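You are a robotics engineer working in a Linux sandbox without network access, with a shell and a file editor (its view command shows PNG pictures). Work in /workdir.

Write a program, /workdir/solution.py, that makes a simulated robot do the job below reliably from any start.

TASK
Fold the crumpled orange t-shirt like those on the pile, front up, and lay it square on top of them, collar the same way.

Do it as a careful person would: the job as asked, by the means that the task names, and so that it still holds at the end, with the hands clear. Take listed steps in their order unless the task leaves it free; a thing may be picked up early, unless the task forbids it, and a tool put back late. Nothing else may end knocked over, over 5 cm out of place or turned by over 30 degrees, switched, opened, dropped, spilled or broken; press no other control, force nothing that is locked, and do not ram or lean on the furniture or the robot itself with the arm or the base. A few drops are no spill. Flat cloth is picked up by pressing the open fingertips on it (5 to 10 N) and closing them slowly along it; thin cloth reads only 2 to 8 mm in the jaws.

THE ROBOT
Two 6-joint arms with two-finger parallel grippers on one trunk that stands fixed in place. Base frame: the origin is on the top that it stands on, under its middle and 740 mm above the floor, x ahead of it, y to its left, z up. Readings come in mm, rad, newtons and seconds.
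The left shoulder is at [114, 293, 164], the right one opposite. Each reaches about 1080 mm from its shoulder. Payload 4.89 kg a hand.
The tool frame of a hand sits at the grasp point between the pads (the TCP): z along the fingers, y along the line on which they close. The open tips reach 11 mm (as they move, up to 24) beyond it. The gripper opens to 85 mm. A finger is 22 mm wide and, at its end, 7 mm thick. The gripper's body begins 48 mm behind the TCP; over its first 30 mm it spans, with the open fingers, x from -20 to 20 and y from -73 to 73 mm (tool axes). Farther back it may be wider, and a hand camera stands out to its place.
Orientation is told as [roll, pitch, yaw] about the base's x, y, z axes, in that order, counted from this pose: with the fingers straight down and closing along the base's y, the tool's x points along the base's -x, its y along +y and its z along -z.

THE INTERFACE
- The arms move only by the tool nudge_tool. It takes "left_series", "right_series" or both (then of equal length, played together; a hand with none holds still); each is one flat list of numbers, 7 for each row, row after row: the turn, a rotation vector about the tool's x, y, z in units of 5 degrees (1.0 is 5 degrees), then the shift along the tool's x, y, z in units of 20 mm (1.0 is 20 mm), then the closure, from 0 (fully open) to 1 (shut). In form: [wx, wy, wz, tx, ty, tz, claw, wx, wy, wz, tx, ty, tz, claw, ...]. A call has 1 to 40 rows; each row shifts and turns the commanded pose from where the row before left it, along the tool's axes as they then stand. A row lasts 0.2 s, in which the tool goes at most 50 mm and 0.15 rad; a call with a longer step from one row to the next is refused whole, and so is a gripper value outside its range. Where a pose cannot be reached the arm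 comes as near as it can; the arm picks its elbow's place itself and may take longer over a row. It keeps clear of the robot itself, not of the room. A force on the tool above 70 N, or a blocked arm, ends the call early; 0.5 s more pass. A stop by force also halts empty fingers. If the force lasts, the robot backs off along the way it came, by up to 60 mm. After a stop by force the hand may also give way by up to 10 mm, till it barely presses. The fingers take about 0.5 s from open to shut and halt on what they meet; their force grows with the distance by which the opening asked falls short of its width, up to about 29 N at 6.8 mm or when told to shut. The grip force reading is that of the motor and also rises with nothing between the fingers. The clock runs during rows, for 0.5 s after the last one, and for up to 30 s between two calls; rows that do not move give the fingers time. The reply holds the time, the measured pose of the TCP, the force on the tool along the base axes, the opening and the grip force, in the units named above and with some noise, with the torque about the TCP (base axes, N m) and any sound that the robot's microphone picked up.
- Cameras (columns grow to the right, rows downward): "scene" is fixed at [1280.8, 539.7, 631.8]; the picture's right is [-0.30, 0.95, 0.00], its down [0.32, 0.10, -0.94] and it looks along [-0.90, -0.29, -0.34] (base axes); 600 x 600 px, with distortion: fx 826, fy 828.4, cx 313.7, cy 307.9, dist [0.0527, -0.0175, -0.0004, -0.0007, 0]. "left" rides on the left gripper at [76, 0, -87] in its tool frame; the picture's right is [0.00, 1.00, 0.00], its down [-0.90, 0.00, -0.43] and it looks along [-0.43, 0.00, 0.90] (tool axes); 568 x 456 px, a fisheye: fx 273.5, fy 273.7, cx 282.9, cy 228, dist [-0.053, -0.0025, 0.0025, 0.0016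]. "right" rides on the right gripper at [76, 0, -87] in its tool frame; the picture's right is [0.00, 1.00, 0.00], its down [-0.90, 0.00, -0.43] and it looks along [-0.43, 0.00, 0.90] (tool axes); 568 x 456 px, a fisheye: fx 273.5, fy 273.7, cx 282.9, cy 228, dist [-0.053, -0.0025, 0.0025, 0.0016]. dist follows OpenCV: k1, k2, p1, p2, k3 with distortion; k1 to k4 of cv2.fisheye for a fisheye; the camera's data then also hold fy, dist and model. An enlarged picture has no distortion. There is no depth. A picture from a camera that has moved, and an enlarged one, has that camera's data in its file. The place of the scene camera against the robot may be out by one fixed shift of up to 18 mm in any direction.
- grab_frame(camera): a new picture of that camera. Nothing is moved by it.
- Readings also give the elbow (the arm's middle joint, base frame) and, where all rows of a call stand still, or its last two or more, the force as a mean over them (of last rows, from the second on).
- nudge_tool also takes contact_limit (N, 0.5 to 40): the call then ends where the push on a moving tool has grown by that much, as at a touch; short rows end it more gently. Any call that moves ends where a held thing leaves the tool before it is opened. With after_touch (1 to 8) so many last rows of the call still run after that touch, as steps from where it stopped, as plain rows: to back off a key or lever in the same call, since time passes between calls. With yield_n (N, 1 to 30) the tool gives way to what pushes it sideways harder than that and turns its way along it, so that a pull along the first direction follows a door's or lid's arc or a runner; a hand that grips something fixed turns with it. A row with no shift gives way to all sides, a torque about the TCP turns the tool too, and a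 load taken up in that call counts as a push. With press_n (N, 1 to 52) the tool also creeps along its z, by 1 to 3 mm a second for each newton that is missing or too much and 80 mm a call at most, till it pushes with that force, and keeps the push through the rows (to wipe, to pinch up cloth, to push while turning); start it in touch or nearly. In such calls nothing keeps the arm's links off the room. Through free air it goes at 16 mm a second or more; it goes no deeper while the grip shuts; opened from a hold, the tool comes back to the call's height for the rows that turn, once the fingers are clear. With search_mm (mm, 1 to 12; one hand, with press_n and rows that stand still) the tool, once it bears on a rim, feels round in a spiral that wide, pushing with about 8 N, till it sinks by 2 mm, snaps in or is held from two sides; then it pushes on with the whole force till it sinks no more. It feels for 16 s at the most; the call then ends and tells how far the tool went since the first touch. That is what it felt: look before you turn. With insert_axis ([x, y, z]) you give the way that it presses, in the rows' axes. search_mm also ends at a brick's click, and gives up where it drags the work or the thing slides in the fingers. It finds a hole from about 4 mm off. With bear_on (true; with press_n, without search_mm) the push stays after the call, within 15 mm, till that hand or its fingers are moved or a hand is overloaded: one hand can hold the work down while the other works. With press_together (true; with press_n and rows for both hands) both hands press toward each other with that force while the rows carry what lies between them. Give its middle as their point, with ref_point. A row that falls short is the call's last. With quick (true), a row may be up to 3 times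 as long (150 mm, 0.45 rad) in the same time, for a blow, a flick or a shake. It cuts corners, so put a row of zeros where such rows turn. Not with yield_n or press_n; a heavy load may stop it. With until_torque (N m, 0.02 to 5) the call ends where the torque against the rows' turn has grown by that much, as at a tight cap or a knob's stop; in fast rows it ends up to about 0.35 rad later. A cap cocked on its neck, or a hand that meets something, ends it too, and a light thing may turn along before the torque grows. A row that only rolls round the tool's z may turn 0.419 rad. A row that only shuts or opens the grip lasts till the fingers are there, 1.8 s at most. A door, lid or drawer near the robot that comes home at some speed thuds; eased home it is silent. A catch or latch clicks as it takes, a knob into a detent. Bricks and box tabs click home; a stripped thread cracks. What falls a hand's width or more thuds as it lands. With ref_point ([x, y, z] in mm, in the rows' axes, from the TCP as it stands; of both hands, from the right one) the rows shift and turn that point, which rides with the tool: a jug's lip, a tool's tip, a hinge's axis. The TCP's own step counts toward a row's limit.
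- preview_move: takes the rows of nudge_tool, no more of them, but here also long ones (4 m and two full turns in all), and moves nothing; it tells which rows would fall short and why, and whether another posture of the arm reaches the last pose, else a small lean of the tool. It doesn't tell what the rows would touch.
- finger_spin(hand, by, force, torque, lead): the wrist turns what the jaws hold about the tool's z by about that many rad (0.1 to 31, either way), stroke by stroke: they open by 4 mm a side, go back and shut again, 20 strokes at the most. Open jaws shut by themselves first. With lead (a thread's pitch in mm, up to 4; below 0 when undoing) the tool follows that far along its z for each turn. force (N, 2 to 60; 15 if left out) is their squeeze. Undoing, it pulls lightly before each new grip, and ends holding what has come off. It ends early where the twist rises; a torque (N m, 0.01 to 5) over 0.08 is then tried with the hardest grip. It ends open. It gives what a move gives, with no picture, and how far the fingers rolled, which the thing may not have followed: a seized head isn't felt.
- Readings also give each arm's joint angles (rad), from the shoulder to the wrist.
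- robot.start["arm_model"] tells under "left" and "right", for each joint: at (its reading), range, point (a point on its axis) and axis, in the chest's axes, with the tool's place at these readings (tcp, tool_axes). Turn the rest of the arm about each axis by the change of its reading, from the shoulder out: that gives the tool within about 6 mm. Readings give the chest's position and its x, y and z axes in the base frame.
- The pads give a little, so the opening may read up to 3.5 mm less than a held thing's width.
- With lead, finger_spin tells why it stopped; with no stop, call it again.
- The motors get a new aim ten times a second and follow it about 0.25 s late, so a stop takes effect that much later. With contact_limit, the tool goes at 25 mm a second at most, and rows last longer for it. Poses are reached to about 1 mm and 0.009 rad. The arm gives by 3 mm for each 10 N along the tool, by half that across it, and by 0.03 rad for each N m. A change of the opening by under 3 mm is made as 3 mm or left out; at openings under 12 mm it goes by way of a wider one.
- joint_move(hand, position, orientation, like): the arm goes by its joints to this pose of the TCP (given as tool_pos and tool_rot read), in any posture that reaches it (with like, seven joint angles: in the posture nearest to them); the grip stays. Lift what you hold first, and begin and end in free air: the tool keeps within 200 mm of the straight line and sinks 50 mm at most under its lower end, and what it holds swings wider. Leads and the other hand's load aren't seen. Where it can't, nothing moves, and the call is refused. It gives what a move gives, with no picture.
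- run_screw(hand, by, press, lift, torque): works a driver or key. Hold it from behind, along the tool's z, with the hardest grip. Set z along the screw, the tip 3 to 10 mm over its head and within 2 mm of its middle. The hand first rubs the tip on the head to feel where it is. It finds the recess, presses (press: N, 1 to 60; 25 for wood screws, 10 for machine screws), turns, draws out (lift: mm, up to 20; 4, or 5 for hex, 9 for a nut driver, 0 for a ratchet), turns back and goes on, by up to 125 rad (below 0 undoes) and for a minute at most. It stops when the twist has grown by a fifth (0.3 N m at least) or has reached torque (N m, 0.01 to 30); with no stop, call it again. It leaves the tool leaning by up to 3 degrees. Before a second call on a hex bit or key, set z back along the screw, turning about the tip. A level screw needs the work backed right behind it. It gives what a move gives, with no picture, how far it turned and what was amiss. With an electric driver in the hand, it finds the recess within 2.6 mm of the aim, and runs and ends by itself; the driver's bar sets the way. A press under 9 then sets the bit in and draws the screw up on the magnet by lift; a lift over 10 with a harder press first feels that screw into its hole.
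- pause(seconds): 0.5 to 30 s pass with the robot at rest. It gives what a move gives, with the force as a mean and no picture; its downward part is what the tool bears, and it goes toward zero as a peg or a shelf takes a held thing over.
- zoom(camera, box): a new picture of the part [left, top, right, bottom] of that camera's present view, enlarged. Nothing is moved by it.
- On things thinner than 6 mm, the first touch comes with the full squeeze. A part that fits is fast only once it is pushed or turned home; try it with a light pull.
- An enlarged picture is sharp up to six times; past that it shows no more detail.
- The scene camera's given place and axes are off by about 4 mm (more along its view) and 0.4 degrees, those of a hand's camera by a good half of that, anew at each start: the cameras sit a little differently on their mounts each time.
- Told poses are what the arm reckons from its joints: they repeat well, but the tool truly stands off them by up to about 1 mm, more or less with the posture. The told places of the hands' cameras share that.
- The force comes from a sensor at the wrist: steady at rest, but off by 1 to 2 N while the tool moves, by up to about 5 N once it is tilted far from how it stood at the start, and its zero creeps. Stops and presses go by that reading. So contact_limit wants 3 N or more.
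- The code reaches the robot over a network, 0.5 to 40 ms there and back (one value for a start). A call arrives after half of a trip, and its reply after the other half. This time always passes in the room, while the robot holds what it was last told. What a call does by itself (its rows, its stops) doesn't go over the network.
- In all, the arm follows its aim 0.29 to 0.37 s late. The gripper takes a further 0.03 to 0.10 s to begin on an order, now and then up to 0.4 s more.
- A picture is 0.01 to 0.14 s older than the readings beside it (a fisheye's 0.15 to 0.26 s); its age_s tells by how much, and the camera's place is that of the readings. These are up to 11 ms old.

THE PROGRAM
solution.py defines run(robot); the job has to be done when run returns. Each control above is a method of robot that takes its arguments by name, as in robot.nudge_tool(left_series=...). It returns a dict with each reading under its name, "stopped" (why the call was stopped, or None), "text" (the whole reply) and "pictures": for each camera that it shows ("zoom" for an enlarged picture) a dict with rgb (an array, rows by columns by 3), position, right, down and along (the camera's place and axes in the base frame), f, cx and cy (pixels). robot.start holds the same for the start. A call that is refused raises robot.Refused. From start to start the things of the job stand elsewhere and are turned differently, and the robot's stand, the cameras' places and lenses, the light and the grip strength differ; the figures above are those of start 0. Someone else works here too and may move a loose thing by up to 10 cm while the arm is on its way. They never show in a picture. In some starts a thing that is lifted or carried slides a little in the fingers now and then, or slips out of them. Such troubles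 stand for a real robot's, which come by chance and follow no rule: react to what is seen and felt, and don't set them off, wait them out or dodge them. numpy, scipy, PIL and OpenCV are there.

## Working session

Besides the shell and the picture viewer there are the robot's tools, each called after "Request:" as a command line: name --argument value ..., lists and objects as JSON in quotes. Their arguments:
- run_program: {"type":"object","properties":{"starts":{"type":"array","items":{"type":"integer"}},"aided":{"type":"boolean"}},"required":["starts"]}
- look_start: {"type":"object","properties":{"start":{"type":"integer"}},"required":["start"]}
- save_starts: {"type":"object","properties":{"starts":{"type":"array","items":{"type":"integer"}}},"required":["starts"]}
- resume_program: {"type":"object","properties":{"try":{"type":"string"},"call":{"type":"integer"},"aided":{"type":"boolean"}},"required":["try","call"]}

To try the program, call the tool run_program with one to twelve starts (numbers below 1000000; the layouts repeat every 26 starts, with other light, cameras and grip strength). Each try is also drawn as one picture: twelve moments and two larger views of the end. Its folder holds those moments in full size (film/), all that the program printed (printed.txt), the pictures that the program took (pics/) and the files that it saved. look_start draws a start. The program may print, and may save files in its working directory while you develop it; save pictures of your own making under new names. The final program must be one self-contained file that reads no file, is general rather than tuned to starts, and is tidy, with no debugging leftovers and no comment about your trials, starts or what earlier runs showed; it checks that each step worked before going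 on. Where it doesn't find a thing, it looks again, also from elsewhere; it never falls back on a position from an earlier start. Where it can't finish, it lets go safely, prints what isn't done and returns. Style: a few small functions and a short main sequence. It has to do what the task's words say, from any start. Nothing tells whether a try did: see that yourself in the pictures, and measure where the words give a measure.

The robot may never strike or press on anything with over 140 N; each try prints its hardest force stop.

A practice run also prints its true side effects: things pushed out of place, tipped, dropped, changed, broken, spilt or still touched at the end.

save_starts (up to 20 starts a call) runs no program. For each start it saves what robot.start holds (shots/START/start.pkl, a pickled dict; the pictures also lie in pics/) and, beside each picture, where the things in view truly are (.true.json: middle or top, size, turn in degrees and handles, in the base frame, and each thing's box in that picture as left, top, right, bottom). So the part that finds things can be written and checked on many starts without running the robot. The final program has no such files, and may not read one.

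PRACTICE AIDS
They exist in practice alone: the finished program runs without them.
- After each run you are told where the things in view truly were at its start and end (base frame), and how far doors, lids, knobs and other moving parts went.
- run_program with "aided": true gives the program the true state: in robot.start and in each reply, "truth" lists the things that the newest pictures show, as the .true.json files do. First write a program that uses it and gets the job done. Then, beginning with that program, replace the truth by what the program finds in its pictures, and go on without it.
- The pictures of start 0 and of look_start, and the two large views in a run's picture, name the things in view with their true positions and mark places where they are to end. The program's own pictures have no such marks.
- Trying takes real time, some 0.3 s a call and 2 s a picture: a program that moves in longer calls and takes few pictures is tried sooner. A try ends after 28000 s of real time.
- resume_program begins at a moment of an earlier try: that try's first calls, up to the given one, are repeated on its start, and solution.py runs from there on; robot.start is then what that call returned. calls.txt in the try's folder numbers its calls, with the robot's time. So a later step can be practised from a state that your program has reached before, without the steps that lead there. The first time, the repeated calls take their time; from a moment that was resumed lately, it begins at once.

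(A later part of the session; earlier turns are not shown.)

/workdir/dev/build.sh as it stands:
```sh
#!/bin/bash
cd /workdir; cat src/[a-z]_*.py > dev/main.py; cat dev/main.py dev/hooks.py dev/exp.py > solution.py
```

```bash
cd /workdir && cat src/g_stack.py && cat dev/mc.py
```

```text
# ---------------------------------------------------------------- stacking

PILE_HEIGHT = 39
STRIPES_MIDDLE, STRIPES_DEPTH = 247, 87
NEAREST, REACH, CLEAR_OF_FOOT = 204, 1088, 680
CARRY_SPAN, PULL_SPAN = 190, 232
# The folded shirt is carried by a pleat, with a flap left free at the collar, and let go near the pile's brink.
PLEAT, FLAP, BRINK = 84, 80, 28
# The hand that reaches across to the pile ends up nearly level; it toes in from the outset, so as to twist its side less.
TOE_IN = 30
# The cross fold is pinched a bite inside its crease, and flops on a little when it is let go.
BITE, FLOP = 13, 17


def sides_of(shape, pile):
    """For each hand, the direction toward the side of the folded shirt that it carries."""
    return {hand: side * np.sign(pile.collar[0]) * left_of(shape.collar) for hand, side in SIDE.items()}


def stretched_options(pile, tilts, toes, facing=1):
    """The tool's axes for the arm that reaches across to the pile."""
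    ways = [heading(SIDE[pile_hand(pile)] * (90 + toe)) for toe in toes]
    return [tilted(tool_axes(-EZ, at(facing * way, 0)), way, tilt) for way in ways for tilt in tilts]


def reach_range(y, span):
    """The least and the most x at which the hands, a span apart, can work on a pile that lies at a y."""
    across = abs(y) - span / 2 - SHOULDER[1]
    return np.interp(abs(y), [674, 724], [228, 208]), SHOULDER[0] + np.sqrt(max(0, REACH ** 2 - across ** 2))


def reachable(hand, point):
    """The nearest point that the outstretched arm reaches."""
    offset = point - (SHOULDER * mirror(hand))[:2]
    return point - max(norm(offset) - REACH + 8, 0) * unit(offset)


def fingertips(arms, hand):
    return (arms.position(hand) + tip_reach(SHUT) * arms.axes(hand)[:, 2])[:2]


def within_reach(pile, place, lines, span):
    """The nearest place for the pile where both hands reach the lines that far from its middle toward its collar."""
    x, y = place
    for offset in np.multiply(lines, pile.collar[0]):
        x = np.clip(x + offset, *reach_range(y, span)) - offset
    return vec(x, y)


def push_pile(arms, pile, place, height):
    """Pushes the pile from a height up along its length, with the sides of the open fingers; tells where it should be now."""
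    hand, across = pile_hand(pile), left_of(pile.collar)
    ahead, aside = [pile.collar, across] @ (place.centre - pile.centre)
    if abs(ahead) < 22:
        return pile.centre
    way = np.sign(ahead) * pile.collar
    course = way + np.clip(aside / abs(ahead), -0.14, 0.14) * across
    touch = pile.centre - (pile.length / 2 + 14) * course
    touch[1] = SIDE[hand] * max(abs(touch[1]), CLEAR_OF_FOOT if touch[0] < 150 else 0)
    start, end = touch - 45 * way, touch + abs(ahead) * course
    facing = np.sign(ahead) * place.collar
    options = pinch_options(-facing)[:3] + pinch_options(facing)[:3]
    axes = arms.choose({hand: [*map(column, np.linspace(start, end, 7))]}, {hand: options})[hand]

    def tips(point, z):
        return {hand: tips_at(point, axes, OPEN, z)}

    arms.travel(tips(start, 160), Leg(tips(start, 60)), Leg(tips(start, height), 26), Leg(tips(end, height), 20),
                Leg(tips(end - 15 * way, height + 8)), Leg(tips(end - 15 * way, 150)))
    return pile.centre + abs(ahead) * course


def pile_under(top, pile):
    """The pile's rectangle, told from the end of it that always shows."""
    back, across = -pile.collar, left_of(pile.collar)
    inside = end_of(top.points, pile.centre, back, 60) - 35 * back
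    middle = (end_of(top.points, inside, across) + end_of(top.points, inside, -across)) / 2
    left, right = (end_of(top.points, middle + offset * across, back) for offset in (100, -100))
    collar = left_of(unit(right - left))
    require(collar @ pile.collar > 0.98, "the pile's end does not show")
    return pile._replace(centre=(left + right) / 2 + pile.length / 2 * collar, collar=collar)


@insistent
def slide_pile(arms, bench, place, height=4):
    expected = bench.pile._replace(centre=push_pile(arms, bench.pile, bench.home._replace(centre=place), height))
    bench.pile = pile_under(look_at_pile(arms, expected, PILE_HEIGHT), expected)
    if norm(bench.pile.centre - expected.centre) > 32:
        raise Miss("the pile did not slide to its place")


def draw_pile_near(arms, bench):
    """Slides the pile to where both hands reach its collar, as far as the bench bears it."""
    if not bench.home:
        bench.home = bench.pile = folded_shape(look_at_pile(arms, bench.pile, PILE_HEIGHT - 6))
    pile = bench.pile
    lines = FLOP - pile.length / 2, pile.length / 2 - BRINK
    x, y = within_reach(pile, vec(pile.centre[0], np.clip(pile.centre[1], -712, 712)), lines, CARRY_SPAN)
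    borne = min(x, bench.edge - 90)
    slide_pile(arms, bench, vec(borne, y))
    if x - borne > 55:
        slide_pile(arms, bench, vec(borne + 45, y), PILE_HEIGHT - 15)


@insistent
def take_packet(arms, pile):
    """Pinches all layers at both sides of the chest; tells the shirt's rectangle and each side's length below the stripes."""
    packet = find_shirt(arms, 10)
    shape = folded_shape(packet)
    require(-20 < shape.length - pile.length - EXTRA_LENGTH < 29 and abs(shape.width - pile.width) < 27
            and packet.area > 0.82 * shape.length * shape.width, "the cross fold did not come out square")
    middle = shape.centre + (shape.length / 2 - FLAP - PLEAT / 2) * shape.collar
    sides, far, points, tails = sides_of(shape, pile), OTHER[pile_hand(pile)], {}, {}
    for hand, side in sides.items():
        points[hand] = end_of(packet.points, middle, side) - (38 - 5 * side[0] + 4 * (hand == far)) * side
        line = shape.centre + 110 * side
        stripes = packet.stripes[abs((packet.stripes - line) @ side) < 20]
        require(len(stripes) > 30, "the stripes do not run across the folded shirt")
        tails[hand] = (stripes.mean(0) - end_of(packet.points, line, -shape.collar)) @ shape.collar - STRIPES_DEPTH / 2
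    options = dict.fromkeys(HANDS, pinch_options(min(sides.values(), key=lambda side: side[0])))
    options[far] = [tilted(options[far][0], -sides[far], toe) for toe in range(TOE_IN, -TOE_IN, -10)]
    pinch(arms, points, options, PLEAT, 5)
    return shape, tails


def carried(arms, pile, facing, span, middle, z, collar, pitch=0):
    """Goals that hold the folded shirt level. The fingers lean toward its collar, and toe in where an arm has to stretch."""
    sides, near = sides_of(pile._replace(collar=collar), pile), pile_hand(pile)
    tips = {hand: at(middle + side * span / 2, z) for hand, side in sides.items()}
    upright, *leaning = pinch_options(facing * sides[near])
    options = dict.fromkeys(HANDS, [tilted(upright, collar, pitch + more) for more in (0, 15, -15, 30)] + [upright, *leaning])
    options[OTHER[near]] = ([tilted(options[near][0], sides[near], toe) for toe in (TOE_IN, TOE_IN / 2)] + options[near]
                            + stretched_options(pile, [70], range(-10, 61, 2), facing))
    axes = arms.choose(tips, options, 14, tip_reach(SHUT))
    return {hand: Goal(tips[hand] - tip_reach(SHUT) * axes[hand][:, 2], axes[hand]) for hand in HANDS}


def let_go_over_pile(arms, pile):
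    """Lets go, and brings the arm that reached across back to its own side."""
    release(arms, HANDS, 60, 20, 40)
    hand = OTHER[pile_hand(pile)]
    arms.travel({hand: overhead(hand, x=450, y=0)})


def lay_on_pile(arms, shape, pile):
    """Carries the hanging shirt over the pile and lays it down with its collar hanging over the pile's."""
    tips = [fingertips(arms, hand) for hand in HANDS]
    grip, span, drop = np.mean(tips, 0), norm(tips[0] - tips[1]) - 3, shape.length - FLAP - PLEAT
    last = pile.centre + (pile.length / 2 - BRINK) * pile.collar
    last[0] = max(last[0], NEAREST)
    last += 5 * left_of(shape.collar)[0] * left_of(pile.collar) + 6 * sides_of(pile, pile)[pile_hand(pile)]
    hold = partial(carried, arms, pile, -np.sign(sides_of(shape, pile)[pile_hand(pile)][0]), span)

    def over_pile(short, z, step):
        return flight(hold(last - short * pile.collar, PILE_HEIGHT + z, pile.collar, 40 - short / 4), step)

    arms.move(Leg(hold(grip - 35 * shape.collar, 115, shape.collar), 35),
              Leg(hold(grip - 110 * shape.collar, drop + 70, shape.collar), 45))
    arms.move(Leg(hold(vec(370, 0.15 * last[1]), drop + 100, unit(shape.collar + pile.collar)), 50),
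              Leg(hold(vec(440, 0.45 * last[1]), drop + 100, pile.collar), 60),
              flight(hold(vec(420, 0.8 * last[1]), drop + 100, pile.collar), 60), over_pile(160, drop + 35, 35), rest(0.6))
    require(all(map(arms.holds, HANDS)), "the shirt slipped out of a hand")
    arms.move(over_pile(110, drop - 35, 35), over_pile(55, 115, 35), over_pile(20, 100, 30), over_pile(0, 88, 25),
              over_pile(0, 42, 25))
    let_go_over_pile(arms, pile)


def upper_stripes(stripes, pile):
    """Leaves out the stripes of the shirt below."""
    require(len(stripes) > 30, "the shirt's stripes do not show on the pile")
    return stripes[stripes @ pile.collar > (stripes @ pile.collar).max() - STRIPES_DEPTH - 30]


def cross_fold_on(line, stripes, pile, tail):
    """Where the cross fold meets a line: a tail's length behind the stripes, or sooner where the shirt below shows."""
    last = end_of(upper_stripes(stripes, pile), line, -pile.collar)
    behind = (last - stripes[abs((stripes - line) @ left_of(pile.collar)) < 8]) @ pile.collar
    return last - behind[behind > 30].min(initial=tail) * pile.collar


def gap_to_stripes(view, point, collar, inward):
    """How far ahead of a held corner the stripes begin; None if they do not show."""
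    ahead, aside = np.arange(10, 130), np.arange(20, 50, 3)
    points = lifted(point + ahead[:, None, None] * collar + aside[:, None] * inward, PILE_HEIGHT + 26)
    white = ndi.binary_opening(view.sample(~view.orange, points).mean(1) > 0.5, np.ones(18))
    return ahead[white.argmax()] if white.any() else None


@insistent
def pull_straight(arms, pile, tails):
    """Draws the cross fold to the pile's end, which brings the collar up and takes out the pleat."""
    near, far, sides, back = pile_hand(pile), OTHER[pile_hand(pile)], sides_of(pile, pile), -pile.collar
    stripes = look_at_pile(arms, pile, PILE_HEIGHT + 6).stripes
    inner, outer = np.percentile((upper_stripes(stripes, pile) - pile.centre) @ sides[near], [2, 98])
    lines = {near: outer - 7, far: (inner + outer - PULL_SPAN) / 2}
    starts = {hand: cross_fold_on(pile.centre + lines[hand] * sides[near], stripes, pile, tails[hand]) - BITE * back for hand in HANDS}
    starts[far] = reachable(far, starts[far] - 5 * back)
    ends = {near: pile.centre + PULL_SPAN / 2 * sides[near] + (pile.length / 2 - FLOP) * back}
    ends[far] = ends[near] + min(lines[near] - lines[far] + 9, PULL_SPAN) * sides[far]
    options = {near: pinch_options(-sides[near]), far: stretched_options(pile, (50, 60, 70), sorted(range(-9, 61, 3), key=abs))}
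    pinch(arms, starts, options, 50, PILE_HEIGHT + vec(*[4 if hand == near else 1 for hand in starts]))
    options[near] += [tilted(axes, -EX, lean) for axes in options[near] for lean in (20, 40, 55)]

    def leg(part, height, step):
        points = {hand: at(reachable(hand, starts[hand] + part * (ends[hand] - starts[hand])), PILE_HEIGHT + height) for hand in HANDS}
        alike = {hand: sorted(options[hand], key=lambda axes: -np.sum(axes * arms.axes(hand))) for hand in HANDS}
        axes = arms.choose(points, alike, 10, tip_reach(SHUT))
        return Leg({hand: tips_at(points[hand], axes[hand], SHUT, points[hand][2]) for hand in HANDS}, step)

    arms.move(leg(0.15, 22, 20), leg(0.45, 22, 20), leg(0.72, 22, 20), rest(0.2))
    # The hands take up unequal amounts of cloth, so each goes on by what its camera shows.
    for hand, side in sides.items():
        distance = gap_to_stripes(arms.look(hand), fingertips(arms, hand), pile.collar, -side)
        if distance:
            ends[hand] += np.clip(distance - 3 - 0.6 * np.mean([*tails.values()]), -32, 14) * back
    arms.move(leg(0.9, 22, 20), leg(1, 10, 12))
    let_go_over_pile(arms, pile)


def lies_square(arms, pile):
    """Tells whether the shirt's outline and stripes lie where the pile's do."""
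    top = look_at_pile(arms, pile, PILE_HEIGHT + 14)
    frame = np.column_stack([pile.collar, left_of(pile.collar)])
    overhang = abs((top.outline - pile.centre) @ frame) - vec(pile.length, pile.width) / 2
    stripes = (upper_stripes(top.stripes, pile) - pile.centre) @ frame
    offset = np.percentile(stripes, [1, 99], axis=0).mean(0) - vec(pile.length / 2 - STRIPES_MIDDLE, 0)
    return max(overhang.max(), *abs(offset)) < 24 and abs(bearing_of(square_to(stripes, vec(1, 0)))) < 8


def pat_smooth(arms, bench):
    """Presses the shoulders and the cross fold flat with the fingertips, where the bench backs them."""
    pile, hand = bench.pile, pile_hand(bench.pile)
    spots = np.array([[0.33, 0.34], [0.33, -0.34], [-0.42, -0.38], [-0.42, 0], [-0.42, 0.38]])
    spots = pile.centre + spots @ [pile.length * pile.collar, pile.width * left_of(pile.collar)]
    spots[:, 0] = np.minimum(spots[:, 0], np.inf if bench.walled else bench.edge - 5)
    options = pinch_options(vec(-1, 0)) + pinch_options(vec(1, 0))
    axes = arms.choose({hand: [column(spot, 60) for spot in spots]}, {hand: options})[hand]

    def tips(spot, height):
        return {hand: tips_at(spot, axes, 40, PILE_HEIGHT + height)}

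    pats = [leg for spot in spots for leg in (Leg(tips(spot, 60)), Leg(tips(spot, 9), 26), rest(0.2), Leg(tips(spot, 60), 60))]
    arms.travel(tips(spots[0], 90), *pats)


def stack(arms, bench):
    draw_pile_near(arms, bench)
    shape, tails = take_packet(arms, bench.pile)
    lay_on_pile(arms, shape, bench.pile)
    slide_pile(arms, bench, within_reach(bench.pile, bench.home.centre, (42, FLOP - bench.pile.length / 2), PULL_SPAN))
    for _ in range(2):
        with suppress(Miss):
            pull_straight(arms, bench.pile, tails)
        if lies_square(arms, bench.pile):
            with suppress(Setback):
                pat_smooth(arms, bench)
            return
    raise Setback("the shirt does not lie square on the pile")


# ---------------------------------------------------------------- the job

ATTEMPTS, LAST_START = 12, 400


def fold_and_stack(arms, bench):
    collar_hand = take_diagonal(arms, bench)
    lay_yoke(arms, collar_hand, bench.edge)
    take_shoulder(arms, collar_hand)
    fold_lengthwise(arms, collar_hand, bench)
    fold_half(arms, take_cross_fold(arms, collar_hand, bench.edge, bench.pile))
    stack(arms, bench)


def persevere(arms, bench):
    """Begins the folding anew after each setback, now and then with a fresh hold, and tells whether it came to its end."""
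    for attempt in range(ATTEMPTS):
        try:
            if attempt % 4 == 0:
                put_down(arms)
            fold_and_stack(arms, bench)
            return True
        except Setback as trouble:
            print("Setback:", trouble)
            if arms.state["time"] > LAST_START:
                break
    return False


def clear_up(arms, bench):
    """Puts down what is still held and slides the pile back to where it lay, clear of the arm's foot."""
    put_down(arms)
    if bench.home:
        x, y = bench.home.centre
        slide_pile(arms, bench, vec(x, np.sign(y) * max(abs(y), CLEAR_OF_FOOT + 8)))


def run(robot):
    arms = Arms(robot)
    try:
        bench = survey(arms)
        stacked = persevere(arms, bench)
        clear_up(arms, bench)
        require(stacked, "the shirt does not lie neatly folded on the pile")
        print("The shirt lies folded on the pile.")
    except Setback as trouble:
        print("Not done:", trouble)
        with suppress(Setback):
            arms.move(Leg(dict.fromkeys(HANDS, Goal(opening=OPEN)), rows=3))
import sys; sys.path.insert(0,'/workdir/dev'); sys.path.insert(0,'/workdir')
import pickle, numpy as np, time
from main import *
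import main
np.set_printoptions(suppress=True,precision=2,linewidth=200)
class R: start=pickle.load(open('/workdir/shots/0/start.pkl','rb'))
class A(Arms):
    def play(s,paths,o):
        Q={h:joints_for(h,[p.position for p in paths[h]],[p.axes for p in paths[h]]) if h in paths else s.joints(h) for h in HANDS}
        g=clearance_between(*Q.values()); c=min(clearance(h,Q[h],s.bounds).min() for h in paths)
        if g.min()<10 or c<6: s.log.append(f"{s.stage}{s.n}:{g.min():.0f}@{g.argmin()+1}/{len(g)},{c:.0f}")
        s.n+=1
        for h,P in paths.items(): s.put(h,P[-1])
    def is_clear(self, paths, least):
        ok = Arms.is_clear(self, paths, least)
        if not ok and least<0:
            Q = {h: self.joints(h) for h in HANDS}
            for h, path in paths.items():
                Q[h] = joints_for(h, [p.position for p in path], [p.axes for p in path])
                m = {k: np.nan_to_num(v, nan=-999) for k, v in margins(h, Q[h], self.bounds).items()}; k = min(m, key=lambda k: m[k].min()); i = m[k].argmin()
                if m[k][i]<0: self.log.append(f'{h} {k} {m[k][i]:.0f} {i}/{len(path)} {path[i].position} {Q[h][i]}')
            g=clearance_between(*Q.values()); self.log.append(f'between {g.min():.0f}@{g.argmin()}')
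        return ok
    def put(s,h,g): s.state[h+'_tool_pos'],s.state[h+'_tool_rot']=g.position,Rot.from_matrix(g.axes@FINGERS_DOWN).as_euler('xyz'); s.opening[h]=g.opening; s.state[h+'_width']=max(g.opening,6)
def trial(edge,y,par,rng):
    a=A(R); a.bounds=[-255,900] if y>0 else [-550,660]; a.state=dict(a.state); a.log=[]
    def st(n): a.stage=n; a.n=0
    for h in HANDS: a.put(h,overhead(h))
    pile=Rectangle(vec(edge-197 if y>0 else 138,y+rng.uniform(-5,4)),heading((182 if y>0 else 0)+rng.uniform(-2,2)),rng.uniform(349,362),279); b=Bench(edge,y<0,pile,pile)
    def loc(arms,p):
        arms.travel({pile_hand(p):overhead(pile_hand(p),x=max(p.centre[0]+140,340),y=abs(p.centre[1]),z=440)}); return p._replace(centre=vec(p.centre[0]+rng.uniform(-6,4),b.home.centre[1]+rng.uniform(-8,2)))
    main.look_at_pile=lambda a,p,h:loc(a,p); main.pile_under=lambda t,p:t
    try:
        st('draw'); draw_pile_near(a,b); a.log.append(f'x{b.pile.centre[0]:.0f}')
        shape=Rectangle(vec(rng.uniform(240,272),rng.uniform(20,58)*par),heading(90*par+rng.uniform(-5,5)),rng.uniform(360,388),rng.uniform(266,286)); S=sides_of(shape,pile)
        for h in HANDS: a.put(h,Goal(at(shape.centre+66*shape.collar+(shape.width/2-38)*S[h],34),tool_axes(-EZ,at(min(S.values(),key=lambda s:s[0]),0)),0))
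        P={h:a.position(h)[:2] for h in HANDS}
        for h in HANDS: a.put(h,overhead(h))
        st("pack"); O=dict.fromkeys(HANDS,pinch_options(min(S.values(),key=lambda s:s[0]))); far=OTHER[pile_hand(pile)]; O[far]=[tilted(O[far][0],-S[far],t) for t in range(TOE_IN,-TOE_IN,-10)]; pinch(a,P,O,PLEAT,5); a.log.append(str([round(np.degrees(np.arcsin(a.axes(h)[0,2]))) for h in HANDS]))
        st('lay'); lay_on_pile(a,shape,b.pile)
        st('back'); slide_pile(a, b, within_reach(b.pile, b.home.centre, (42, FLOP - b.pile.length / 2), PULL_SPAN))
        p=loc(a,b.pile); a.log.append(f'x{p.centre[0]:.0f}')
        class T: pass
        u,v=np.meshgrid(np.arange(-140,140-rng.uniform(0,35),2),np.arange(0,80,2)); T.stripes=p.centre+np.outer(u+rng.uniform(-10,12),left_of(p.collar))+np.outer(v+52+rng.uniform(-8,8)+u*rng.uniform(-.08,.02),p.collar)
        main.gap_to_stripes=lambda *x:rng.uniform(15,75); a.look=lambda h:None; main.look_at_pile=lambda *x:T; main.pile_under=lambda *x:p
        t=shape.length-295; st('pull'); b.pile=p; pull_straight(a,p,dict(left=t+4,right=t-4)); loc(a,p); st('pat'); pat_smooth(a,b); st('home'); push_pile(a,p,b.home._replace(centre=vec(b.home.centre[0],np.sign(y)*max(abs(y),688))),4)
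    except Setback as e: a.log.append(f'!! {a.stage}{a.n} {e}')
    print(edge,y,par,*a.log)
if __name__=='__main__':
  rng=np.random.default_rng(0)
  for edge,y,n in ((465,674,3),(410,724,3),(465,724,2),(430,-677,2),(365,674,1),(315,724,1)):
    for par in (-1,1):
      for _ in range(n): trial(edge,y,par,rng)
```

```bash
cd /workdir && cat src/c_move.py src/d_hands.py && diff -r old/src030 src
```

```text
# ---------------------------------------------------------------- motion

Goal = namedtuple("Goal", "position axes opening", defaults=(None, None, None))
Leg = namedtuple("Leg", "goals step by_joints eased rows", defaults=(48, False, False, 1))


def flight(goals, step=90, eased=False):
    """A fast leg through free air, along the joints."""
    return Leg(goals, step, by_joints=True, eased=eased)


def rest(seconds):
    return Leg({}, rows=round(seconds / 0.2))


def poses_between(hand, a, b, fractions, by_joints):
    t = fractions[:, None]
    if by_joints:
        qa, qb = joints_for(hand, a.position, a.axes), joints_for(hand, b.position, b.axes)
        require(not np.isnan([qa, qb]).any(), "a place is out of reach")
        points, axes = skeleton(hand, qa + (qb - qa) * t)
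        return points[:, -1], axes
    whole_turn = Rot.from_matrix(a.axes.T @ b.axes).as_rotvec()
    return a.position + (b.position - a.position) * t, a.axes @ Rot.from_rotvec(whole_turn * t).as_matrix()


def timing(leg, starts, ends):
    """How much of a leg is done after each of its rows."""
    rows = leg.rows
    for hand in starts:
        points, axes = poses_between(hand, starts[hand], ends[hand], np.linspace(0, 1, 11), leg.by_joints)
        turns = Rot.from_matrix(axes[:-1].transpose(0, 2, 1) @ axes[1:]).magnitude()
        rows = max(rows, 10 * norm(np.diff(points, axis=0)).max() / leg.step, 10 * turns.max() / 0.33)
    count = np.arange(1, np.ceil(rows - 1e-6) + 1 + 2 * leg.eased)
    speed = np.minimum(np.minimum(count, count[::-1]), 3 if leg.eased else 1)
    return np.cumsum(speed) / speed.sum()


def series_for(start, path):
    rows = []
    for a, b in zip([start] + path, path):
        rotation = Rot.from_matrix(a.axes.T @ b.axes).as_rotvec(degrees=True)
        rows.append([*rotation / 5, *a.axes.T @ (b.position - a.position) / 20, np.clip(1 - b.opening / OPEN, 0, 1)])
    return np.array(rows)


class Arms:
    """The two arms; every path is checked against the arm model before it is run."""

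    def __init__(self, robot):
        self.robot, self.state = robot, robot.start
        self.opening = dict.fromkeys(HANDS, OPEN)
        self.bounds = [-255, 660]

    def position(self, hand):
        return vec(*self.state[hand + "_tool_pos"])

    def axes(self, hand):
        return Rot.from_euler("xyz", self.state[hand + "_tool_rot"]).as_matrix() @ FINGERS_DOWN

    def pose(self, hand):
        return Goal(self.position(hand), self.axes(hand), self.opening[hand])

    def joints(self, hand):
        return joints_for(hand, self.position(hand), self.axes(hand))

    def force(self, hand):
        return vec(*self.state[hand + "_contact_force"])

    def holds(self, hand):
        return self.opening[hand] == SHUT and 0.9 < self.state[hand + "_width"] < 32

    def span(self):
        return norm(self.position("left") - self.position("right"))

    def look(self, hand):
        return View(self.robot.grab_frame(camera=hand)["pictures"][hand])

    def room(self, hand, points, axes, alone=False):
        points = np.reshape(points, (-1, 3))
        joints = {hand: joints_for(hand, points, [axes] * len(points)), OTHER[hand]: self.joints(OTHER[hand])}
        apart = np.inf if alone else np.nan_to_num(clearance_between(joints["left"], joints["right"])).min()
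        return min(clearance(hand, joints[hand], self.bounds).min(), apart)

    def roomiest(self, hand, points, options, enough=25, alone=False):
        """The first of the tool's orientations that leaves enough room at all points, or else the best."""
        rooms = []
        for axes in options:
            rooms.append(self.room(hand, points, axes, alone))
            if rooms[-1] >= enough:
                break
        return options[np.argmax(rooms)]

    def choose(self, points, options, enough=20, reach=0):
        """The tools' orientations, the earliest among their options, that leave room with the TCPs short of the points by a reach."""
        fits = {hand: [(None, self.joints(hand), enough)] for hand in HANDS}
        for hand in points:
            places, axes = np.reshape(points[hand], (-1, 3)), np.array(options[hand])[:, None]
            joints = joints_for(hand, places - reach * axes[..., 2], axes.repeat(len(places), 1))
            rooms = np.minimum(clearance(hand, joints, self.bounds).reshape(len(axes), -1).min(1), enough)
            fits[hand] = [fit for fit in zip(options[hand], joints.reshape(len(axes), -1, 6), rooms) if fit[2] >= min(3, rooms.max())][:60]
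        best, most = None, -np.inf
        for i, j in sorted(np.ndindex(len(fits["left"]), len(fits["right"])), key=sum):
            (left, q_left, room_left), (right, q_right, room_right) = fits["left"][i], fits["right"][j]
            if min(room_left, room_right) > most:
                room = min(room_left, room_right, np.nan_to_num(clearance_between(q_left, q_right), nan=-999).min())
                best, most = (dict(left=left, right=right), room) if room > most else (best, most)
        return {hand: best[hand] for hand in points}

    def fitted(self, goals):
        """The goals with the tools leaned just enough to leave room."""
        leans = sorted(product(range(-40, 41, 10), repeat=2), key=norm)
        options = {hand: [tilted(goal.axes, lean, norm(lean)) for lean in leans] for hand, goal in goals.items()}
        axes = self.choose({hand: goal.position for hand, goal in goals.items()}, options, 15)
        return {hand: goal._replace(axes=axes[hand]) for hand, goal in goals.items()}

    def paths(self, legs):
        hands = [hand for hand in HANDS if any(hand in leg.goals for leg in legs)]
        starts, paths = {hand: self.pose(hand) for hand in hands}, {hand: [] for hand in hands}
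        for leg in legs:
            ends = {hand: Goal(*[old if new is None else new for old, new in zip(start, leg.goals.get(hand, start))])
                    for hand, start in starts.items()}
            fractions = timing(leg, starts, ends)
            for hand, (a, b) in zip(hands, zip(starts.values(), ends.values())):
                openings = np.round(a.opening + (b.opening - a.opening) * fractions, 2)
                paths[hand] += map(Goal, *poses_between(hand, a, b, fractions, leg.by_joints), openings)
            starts = ends
        return paths

    def is_clear(self, paths, least):
        joints = {hand: self.joints(hand) for hand in HANDS}
        apart = clearance_between(*joints.values())[0]
        for hand, path in paths.items():
            now = clearance(hand, joints[hand], self.bounds)[0]
            joints[hand] = joints_for(hand, [pose.position for pose in path], [pose.axes for pose in path])
            if clearance(hand, joints[hand], self.bounds).min() < min(least / 3, now - 3):
                return False
        return clearance_between(*joints.values()).min() > min(least, apart - 3)

    def can(self, *legs):
        try:
            return self.is_clear(self.paths(legs), 0)
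        except Setback:
            return False

    def move(self, *legs, **options):
        paths = self.paths(legs)
        require(self.is_clear(paths, -25), "an arm has no room for a move")
        for first in range(0, max(map(len, paths.values())), 40):
            self.play({hand: path[first:first + 40] for hand, path in paths.items()}, options)

    def travel(self, goals, *then, eased=False):
        """Goes to the goals by the first route that is clear, and on through further legs."""
        rise = Leg({hand: Goal(self.position(hand) + 150 * EZ) for hand in goals})
        halfway = {hand: Goal((self.position(hand) + goal.position) / 2, poses_between(hand, self.pose(hand), goal, vec(0.5), True)[1][0])
                   for hand, goal in goals.items()}
        routes = [[flight(goals, eased=eased)], [Leg(goals, 70)], [flight(halfway), flight(goals)]]
        routes += [[flight({hand: goals[hand]}) for hand in order] for order in permutations(goals)]
        short = {hand: goal._replace(position=goal.position - 120 * goal.axes[:, 2]) for hand, goal in goals.items()}
        routes += [[flight({hand: short[hand]}) for hand in order] + [Leg(goals)] for order in permutations(goals)]
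        routes += [[rise] + route for route in routes]
        self.move(*next((route for route in routes if self.can(*route)), routes[0]), *then)

    def play(self, paths, options):
        series = {hand + "_series": series_for(self.pose(hand), path) for hand, path in paths.items()}
        if any(norm(rows[:, :3]).max() > 1.7 or norm(rows[:, 3:6]).max() > 2.47 for rows in series.values()):
            options = dict(options, quick=True)
        try:
            self.state = self.robot.nudge_tool(**{name: rows.ravel().tolist() for name, rows in series.items()}, **options)
        except self.robot.Refused as refusal:
            self.state = self.robot.pause(seconds=0.5)
            raise Setback(f"a move was refused: {refusal}") from None
        self.opening.update({hand: path[-1].opening for hand, path in paths.items()})
        if "contact_limit" not in options:
            require(not self.state["stopped"], f"a move was stopped: {self.state['stopped']}")
            require(all(norm(self.position(hand) - path[-1].position) < 25 for hand, path in paths.items()), "an arm fell short")


# ---------------------------------------------------------------- handling cloth

def outward(hand, point):
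    """The level direction in which the arm stretches to reach a point."""
    offset = at(point, 0) * mirror(hand) - at(SHOULDER, 0)
    angle = np.arctan2(offset[1], offset[0]) - np.arcsin(min(1, WRIST_OFFSET / norm(offset)))
    return vec(np.cos(angle), np.sin(angle), 0) * mirror(hand)


def reaching(hand, point, rise, swing, spin=0):
    """The tool's axes with the fingers raised from straight down toward where the arm stretches, and swung outward."""
    out = outward(hand, point)
    return turn(EZ, swing * SIDE[hand]) @ tilted(turn(EZ, spin * SIDE[hand]) @ tool_axes(-EZ, -out), out, rise)


def tip_reach(opening):
    return 24 - 57.15 * (1 - np.sqrt(1 - ((opening / 2 - 5) / 57.15) ** 2))


def tips_at(point, axes, opening, height):
    """The goal that has the fingertips at a height over a point of the bench."""
    return Goal(at(point, height + 11 * abs(axes[2, 0])) - axes[:, 2] * tip_reach(opening), axes, opening)


def pinch_options(camera_side):
    """The tool's axes that set both fingertips down alike, the most upright first."""
    upright = tool_axes(-EZ, at(camera_side, 0))
    return [tilted(upright, camera_side, angle) for angle in (0, 10, -10, 20, -20, 30, -30, 40, -40)]


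def column(point, low=25, high=130):
    return [at(point, low), at(point, high)]


def pinch(arms, points, options, opening=45, floor=0):
    """Presses the open fingertips on the cloth at each hand's point and shuts them slowly."""
    axes = arms.choose({hand: column(point, np.min(floor) + 10, 130) for hand, point in points.items()}, options, reach=tip_reach(opening))

    def level(width, heights, sway=0):
        return {hand: tips_at(points[hand] + sway * axes[hand][:2, 0], axes[hand], width, height)
                for hand, height in zip(points, np.broadcast_to(floor + heights, len(points)))}

    arms.travel(level(opening, 125 - floor), Leg(level(opening, 25), 55), Leg(level(opening, 5), 12))
    heights = 5 + np.clip([(arms.force(hand)[2] - 7) * 0.4 - 1 for hand in points], -4.5, 8)
    with suppress(Setback):
        arms.move(*[Leg(level(width, heights, 0.8 * (-1) ** row)) for row, width in enumerate(np.linspace(opening, SHUT, 6))])
        if any(arms.state[hand + "_width"] > 9 for hand in points):
            arms.move(Leg(level(SHUT, heights)))
    if not all(map(arms.holds, points)):
        release(arms, points)
        raise Miss("the fingers did not catch the cloth")


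def insistent(step):
    """Has a step that missed begun again, looking included, up to three times in all."""
    @wraps(step)
    def repeated(*arguments):
        for _ in range(2):
            with suppress(Miss):
                return step(*arguments)
        return step(*arguments)
    return repeated


def release(arms, hands, opening=40, retreat=45, rise=10):
    """Opens the fingers and draws them back."""
    def back(distance, height):
        return {hand: Goal(arms.position(hand) - distance * arms.axes(hand)[:, 2] + height * EZ, arms.axes(hand), opening)
                for hand in hands}

    arms.move(Leg(back(3, 0), rows=3), Leg(back(6, 0)), Leg(arms.fitted(back(retreat, rise)), 25),
              Leg(arms.fitted(back(60, rise + 30))))


def stretch(arms, most):
    """Draws the hands apart until the cloth between them is taut."""
    direction = unit(arms.position("left") - arms.position("right"))
    goals = {hand: Goal(arms.position(hand) + SIDE[hand] * direction * most / 2) for hand in HANDS}
    arms.move(Leg(goals, step=4), contact_limit=3.5)
    require(all(map(arms.holds, HANDS)), "the shirt slipped out of a hand")
    return arms.span()


def held_out(arms, x, z, span, lean=0, toe=0, slant=0, y=0):
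    """Goals that hold a line of the shirt along y. The fingers lean toward the robot and toe in toward each other."""
    half = vec(0, np.sqrt(span ** 2 - slant ** 2), slant) / 2
    changes = sorted(product(range(-32, 33, 8), repeat=2), key=norm)
    goals = {}
    for hand, side in SIDE.items():
        point = vec(x, y, z + abs(slant) / 2) + side * half
        options = [tilted(tilted(tool_axes(-EZ, side * EY), -side * EY, toe + a), -EX, lean + b) for a, b in changes]
        goals[hand] = Goal(point, arms.roomiest(hand, point, options, 15, alone=True))
    return goals


def overhead(hand, x=380, y=190, z=430, lean=15):
    return Goal(vec(x, SIDE[hand] * y, z), tilted(FINGERS_DOWN, -EX, lean), OPEN)


def stand_aside(arms, hand):
    arms.travel({hand: overhead(hand, x=450, y=500, z=420, lean=0)})


def look_down(arms, hands=HANDS, **where):
    arms.travel({hand: overhead(hand, **where) for hand in hands}, rest(0.4))
    return [arms.look(hand) for hand in hands]


def find_shirt(arms, height=8, hands=HANDS, **where):
    for place in (where, dict(x=430, y=240, z=470, lean=5)):
        for patch in patches(look_down(arms, hands, **place), height, 560):
            if abs(patch.centre[1]) < 460:
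                return patch
    raise Setback("the shirt is not in sight")


def find_pile(arms, hands, near, height):
    x, y = max(near[0] + 140, 340), abs(near[1])
    for place in (dict(x=x, y=y, z=440, lean=15), dict(x=min(x + 60, 520), y=y - 60, z=520, lean=8)):
        piles = [patch for view in look_down(arms, hands, **place) for patch in patches([view], height)
                 if abs(patch.centre[1]) > 480 and patch.whole]
        if piles:
            return max(piles, key=lambda patch: len(patch.stripes))
    raise Setback("the pile is not in sight")


def pile_hand(pile):
    return "left" if pile.centre[1] > 0 else "right"


def look_at_pile(arms, pile, height):
    return find_pile(arms, [pile_hand(pile)], pile.centre, height)


diff -r old/src030/f_fold.py src/f_fold.py
27c27
<     if len(shirt.stripes) < 600:
---
>     if np.sum(shirt.stripes[:, 0] > INNER_CREASE + 70) < 800:
113,114c113,114
<     # A slight slant of the fold keeps the hem's half from peeping out at the outer side.
<     out = unit(out + up * (0.023 - 0.37 * square_to(strip.stripes, up) @ out))
---
>     # A slight slant of the fold keeps the hem's half from peeping out at the sides.
>     out = unit(out + up * (0.023 + 0.006 * SIDE[collar_hand] - 0.37 * square_to(strip.stripes, up) @ out))
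diff -r old/src030/g_stack.py src/g_stack.py
8a9,10
> # The hand that reaches across to the pile ends up nearly level; it toes in from the outset, so as to twist its side less.
> TOE_IN = 30
29a32,41
> def reachable(hand, point):
>     """The nearest point that the outstretched arm reaches."""
>     offset = point - (SHOULDER * mirror(hand))[:2]
>     return point - max(norm(offset) - REACH + 8, 0) * unit(offset)
> 
> 
> def fingertips(arms, hand):
>     return (arms.position(hand) + tip_reach(SHUT) * arms.axes(hand)[:, 2])[:2]
> 
> 
101c113
<     sides, points, tails = sides_of(shape, pile), {}, {}
---
>     sides, far, points, tails = sides_of(shape, pile), OTHER[pile_hand(pile)], {}, {}
103c115
<         points[hand] = end_of(packet.points, middle, side) - (38 - 5 * side[0]) * side
---
>         points[hand] = end_of(packet.points, middle, side) - (38 - 5 * side[0] + 4 * (hand == far)) * side
108,109c120,122
<     inward = min(sides.values(), key=lambda side: side[0])
<     pinch(arms, points, dict.fromkeys(HANDS, pinch_options(inward)), PLEAT, 5)
---
>     options = dict.fromkeys(HANDS, pinch_options(min(sides.values(), key=lambda side: side[0])))
>     options[far] = [tilted(options[far][0], -sides[far], toe) for toe in range(TOE_IN, -TOE_IN, -10)]
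>     pinch(arms, points, options, PLEAT, 5)
119c132,133
<     options[OTHER[near]] = options[near] + stretched_options(pile, [70], range(-10, 61, 2), facing)
---
>     options[OTHER[near]] = ([tilted(options[near][0], sides[near], toe) for toe in (TOE_IN, TOE_IN / 2)] + options[near]
>                             + stretched_options(pile, [70], range(-10, 61, 2), facing))
133c147
<     tips = [(arms.position(hand) + tip_reach(SHUT) * arms.axes(hand)[:, 2])[:2] for hand in HANDS]
---
>     tips = [fingertips(arms, hand) for hand in HANDS]
166a181,188
> def gap_to_stripes(view, point, collar, inward):
>     """How far ahead of a held corner the stripes begin; None if they do not show."""
>     ahead, aside = np.arange(10, 130), np.arange(20, 50, 3)
>     points = lifted(point + ahead[:, None, None] * collar + aside[:, None] * inward, PILE_HEIGHT + 26)
>     white = ndi.binary_opening(view.sample(~view.orange, points).mean(1) > 0.5, np.ones(18))
>     return ahead[white.argmax()] if white.any() else None
> 
> 
175c197
<     starts[far] -= 5 * back
---
>     starts[far] = reachable(far, starts[far] - 5 * back)
178,179d199
<     stretch_out = ends[far] - (SHOULDER * mirror(far))[:2]
<     ends[far] -= max(norm(stretch_out) - REACH + 8, 0) * unit(stretch_out)
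185c205
<         points = {hand: at(starts[hand] + part * (ends[hand] - starts[hand]), PILE_HEIGHT + height) for hand in HANDS}
---
>         points = {hand: at(reachable(hand, starts[hand] + part * (ends[hand] - starts[hand])), PILE_HEIGHT + height) for hand in HANDS}
190c210,216
<     arms.move(leg(0.15, 22, 20), leg(0.5, 22, 20), leg(0.88, 22, 20), leg(1, 10, 12))
---
>     arms.move(leg(0.15, 22, 20), leg(0.45, 22, 20), leg(0.72, 22, 20), rest(0.2))
>     # The hands take up unequal amounts of cloth, so each goes on by what its camera shows.
>     for hand, side in sides.items():
>         distance = gap_to_stripes(arms.look(hand), fingertips(arms, hand), pile.collar, -side)
>         if distance:
>             ends[hand] += np.clip(distance - 3 - 0.6 * np.mean([*tails.values()]), -32, 14) * back
>     arms.move(leg(0.9, 22, 20), leg(1, 10, 12))
199,200c225,227
<     stripes = np.percentile((upper_stripes(top.stripes, pile) - pile.centre) @ frame, [1, 99], axis=0).mean(0)
<     return max(overhang.max(), *abs(stripes - vec(pile.length / 2 - STRIPES_MIDDLE, 0))) < 24
---
>     stripes = (upper_stripes(top.stripes, pile) - pile.centre) @ frame
>     offset = np.percentile(stripes, [1, 99], axis=0).mean(0) - vec(pile.length / 2 - STRIPES_MIDDLE, 0)
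>     return max(overhang.max(), *abs(offset)) < 24 and abs(bearing_of(square_to(stripes, vec(1, 0)))) < 8
223c250
<     slide_pile(arms, bench, within_reach(bench.pile, bench.home.centre, (46, FLOP - bench.pile.length / 2), PULL_SPAN))
---
>     slide_pile(arms, bench, within_reach(bench.pile, bench.home.centre, (42, FLOP - bench.pile.length / 2), PULL_SPAN))
```

```bash
cd /workdir && bash dev/build.sh; time python dev/mc.py; cat /tmp/lay.py; grep -n "EXTRA_LENGTH" src/*.py
```

```text
465 674 -1 draw0:286@29/29,5 x369 [0, -30] lay2:-0@5/13,18 x274
465 674 -1 draw0:284@29/29,3 x373 [0, -30] lay2:4@5/14,14 x264
465 674 -1 draw0:283@29/29,2 x375 [0, -30] x266
465 674 1 draw0:283@29/29,2 x370 pack0:0@4/10,25 [0, 10] lay2:5@5/14,12 x274
465 674 1 draw0:284@29/29,3 x379 [0, 10] lay2:6@5/12,12 x272
465 674 1 x369 [0, 20] x271
410 724 -1 x318 [0, -30] lay2:2@10/12,14 lay3:8@1/8,14 x251
410 724 -1 x315 [0, -30] x249 pull0:1@11/14,20 pull1:10@1/6,17
410 724 -1 x321 pack0:9@4/10,38 [0, -30] lay1:8@21/24,10 lay2:4@10/12,14 lay3:9@1/8,14 x247
410 724 1 x316 [0, 10] !! lay1 a place is out of reach
410 724 1 x318 [0, 10] lay2:2@10/12,9 x256
410 724 1 x322 [0, 10] lay2:1@10/12,10 x248 pull0:2@11/14,20 pull1:10@1/6,17
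465 724 -1 x360 pack0:6@5/11,53 [0, -30] right joint -14 20/24 [371.69 611.76 300.51] [1.09 1.37 0.1  2.68 1.28 3.03] between -6@21 !! lay1 an arm has no room for a move
465 724 -1 x360 [0, -30] lay2:7@10/12,14 x248 pull0:-16@11/14,17 pull1:-7@1/6,14 pull2:3@1/9,16
465 724 1 x362 [0, 10] !! lay1 a place is out of reach
465 724 1 x363 [0, 10] lay2:3@11/13,9 x261 pull0:-10@11/14,22 pull1:-2@1/6,19 pull2:8@1/9,22
430 -677 -1 draw0:293@36/36,5 x342 [-30, 0] lay2:12@1/11,5 lay3:127@7/9,5 x380 pull2:10@2/8,36 pull3:8@4/5,52 pull4:5@4/9,51
430 -677 -1 x331 [-30, 0] x384 pull3:8@3/5,61 pull4:7@4/9,35
430 -677 1 x337 [30, 0] !! lay2 a place is out of reach
430 -677 1 draw0:294@36/36,6 x335 [30, 0] lay2:13@2/12,4 lay3:101@7/9,4 x383 pull3:7@2/4,65 pull4:7@5/9,60
365 674 -1 draw0:300@31/31,5 x315 pack0:5@4/10,49 [0, -30] x263
365 674 1 draw0:300@31/31,5 x316 [0, 10] lay2:-3@5/13,12 x262
315 724 -1 x272 [0, -30] lay2:5@10/12,14 x249 pull0:-3@11/14,15 pull1:7@1/6,12
315 724 1 x272 [0, 10] lay2:2@9/11,5 lay3:7@1/8,13 x271
import sys; sys.path.insert(0,'/workdir/dev')
import mc, main
from main import *
c0=main.carried
def c(arms,pile,facing,span,middle,z,collar,pitch=0):
    g=c0(arms,pile,facing,span,middle,z,collar,pitch); S=sides_of(pile._replace(collar=collar),pile); near=pile_hand(pile)
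    d=lambda h:f"in{np.degrees(np.arctan2(-g[h].axes[:2,2]@S[h],-g[h].axes[2,2])):.0f}/p{np.degrees(np.arcsin(g[h].axes[:2,2]@collar)):.0f}"
    print(f'[{d(near)} {d(OTHER[near])}]',end=''); return g
main.carried=c
rng=np.random.default_rng(0)
for e,y,p in ((465,674,-1),(410,720,-1),(465,720,-1),(365,674,-1),(430,-672,1)): mc.trial(e,y,p,rng)
src/f_fold.py:8:EXTRA_LENGTH = 16
src/f_fold.py:112:    middle = shape.centre + up * (shape.length / 2 - pile.length - EXTRA_LENGTH)
src/g_stack.py:110:    require(-20 < shape.length - pile.length - EXTRA_LENGTH < 29 and abs(shape.width - pile.width) < 27
real	0m33.620s
user	0m33.519s
sys	0m0.160s
```

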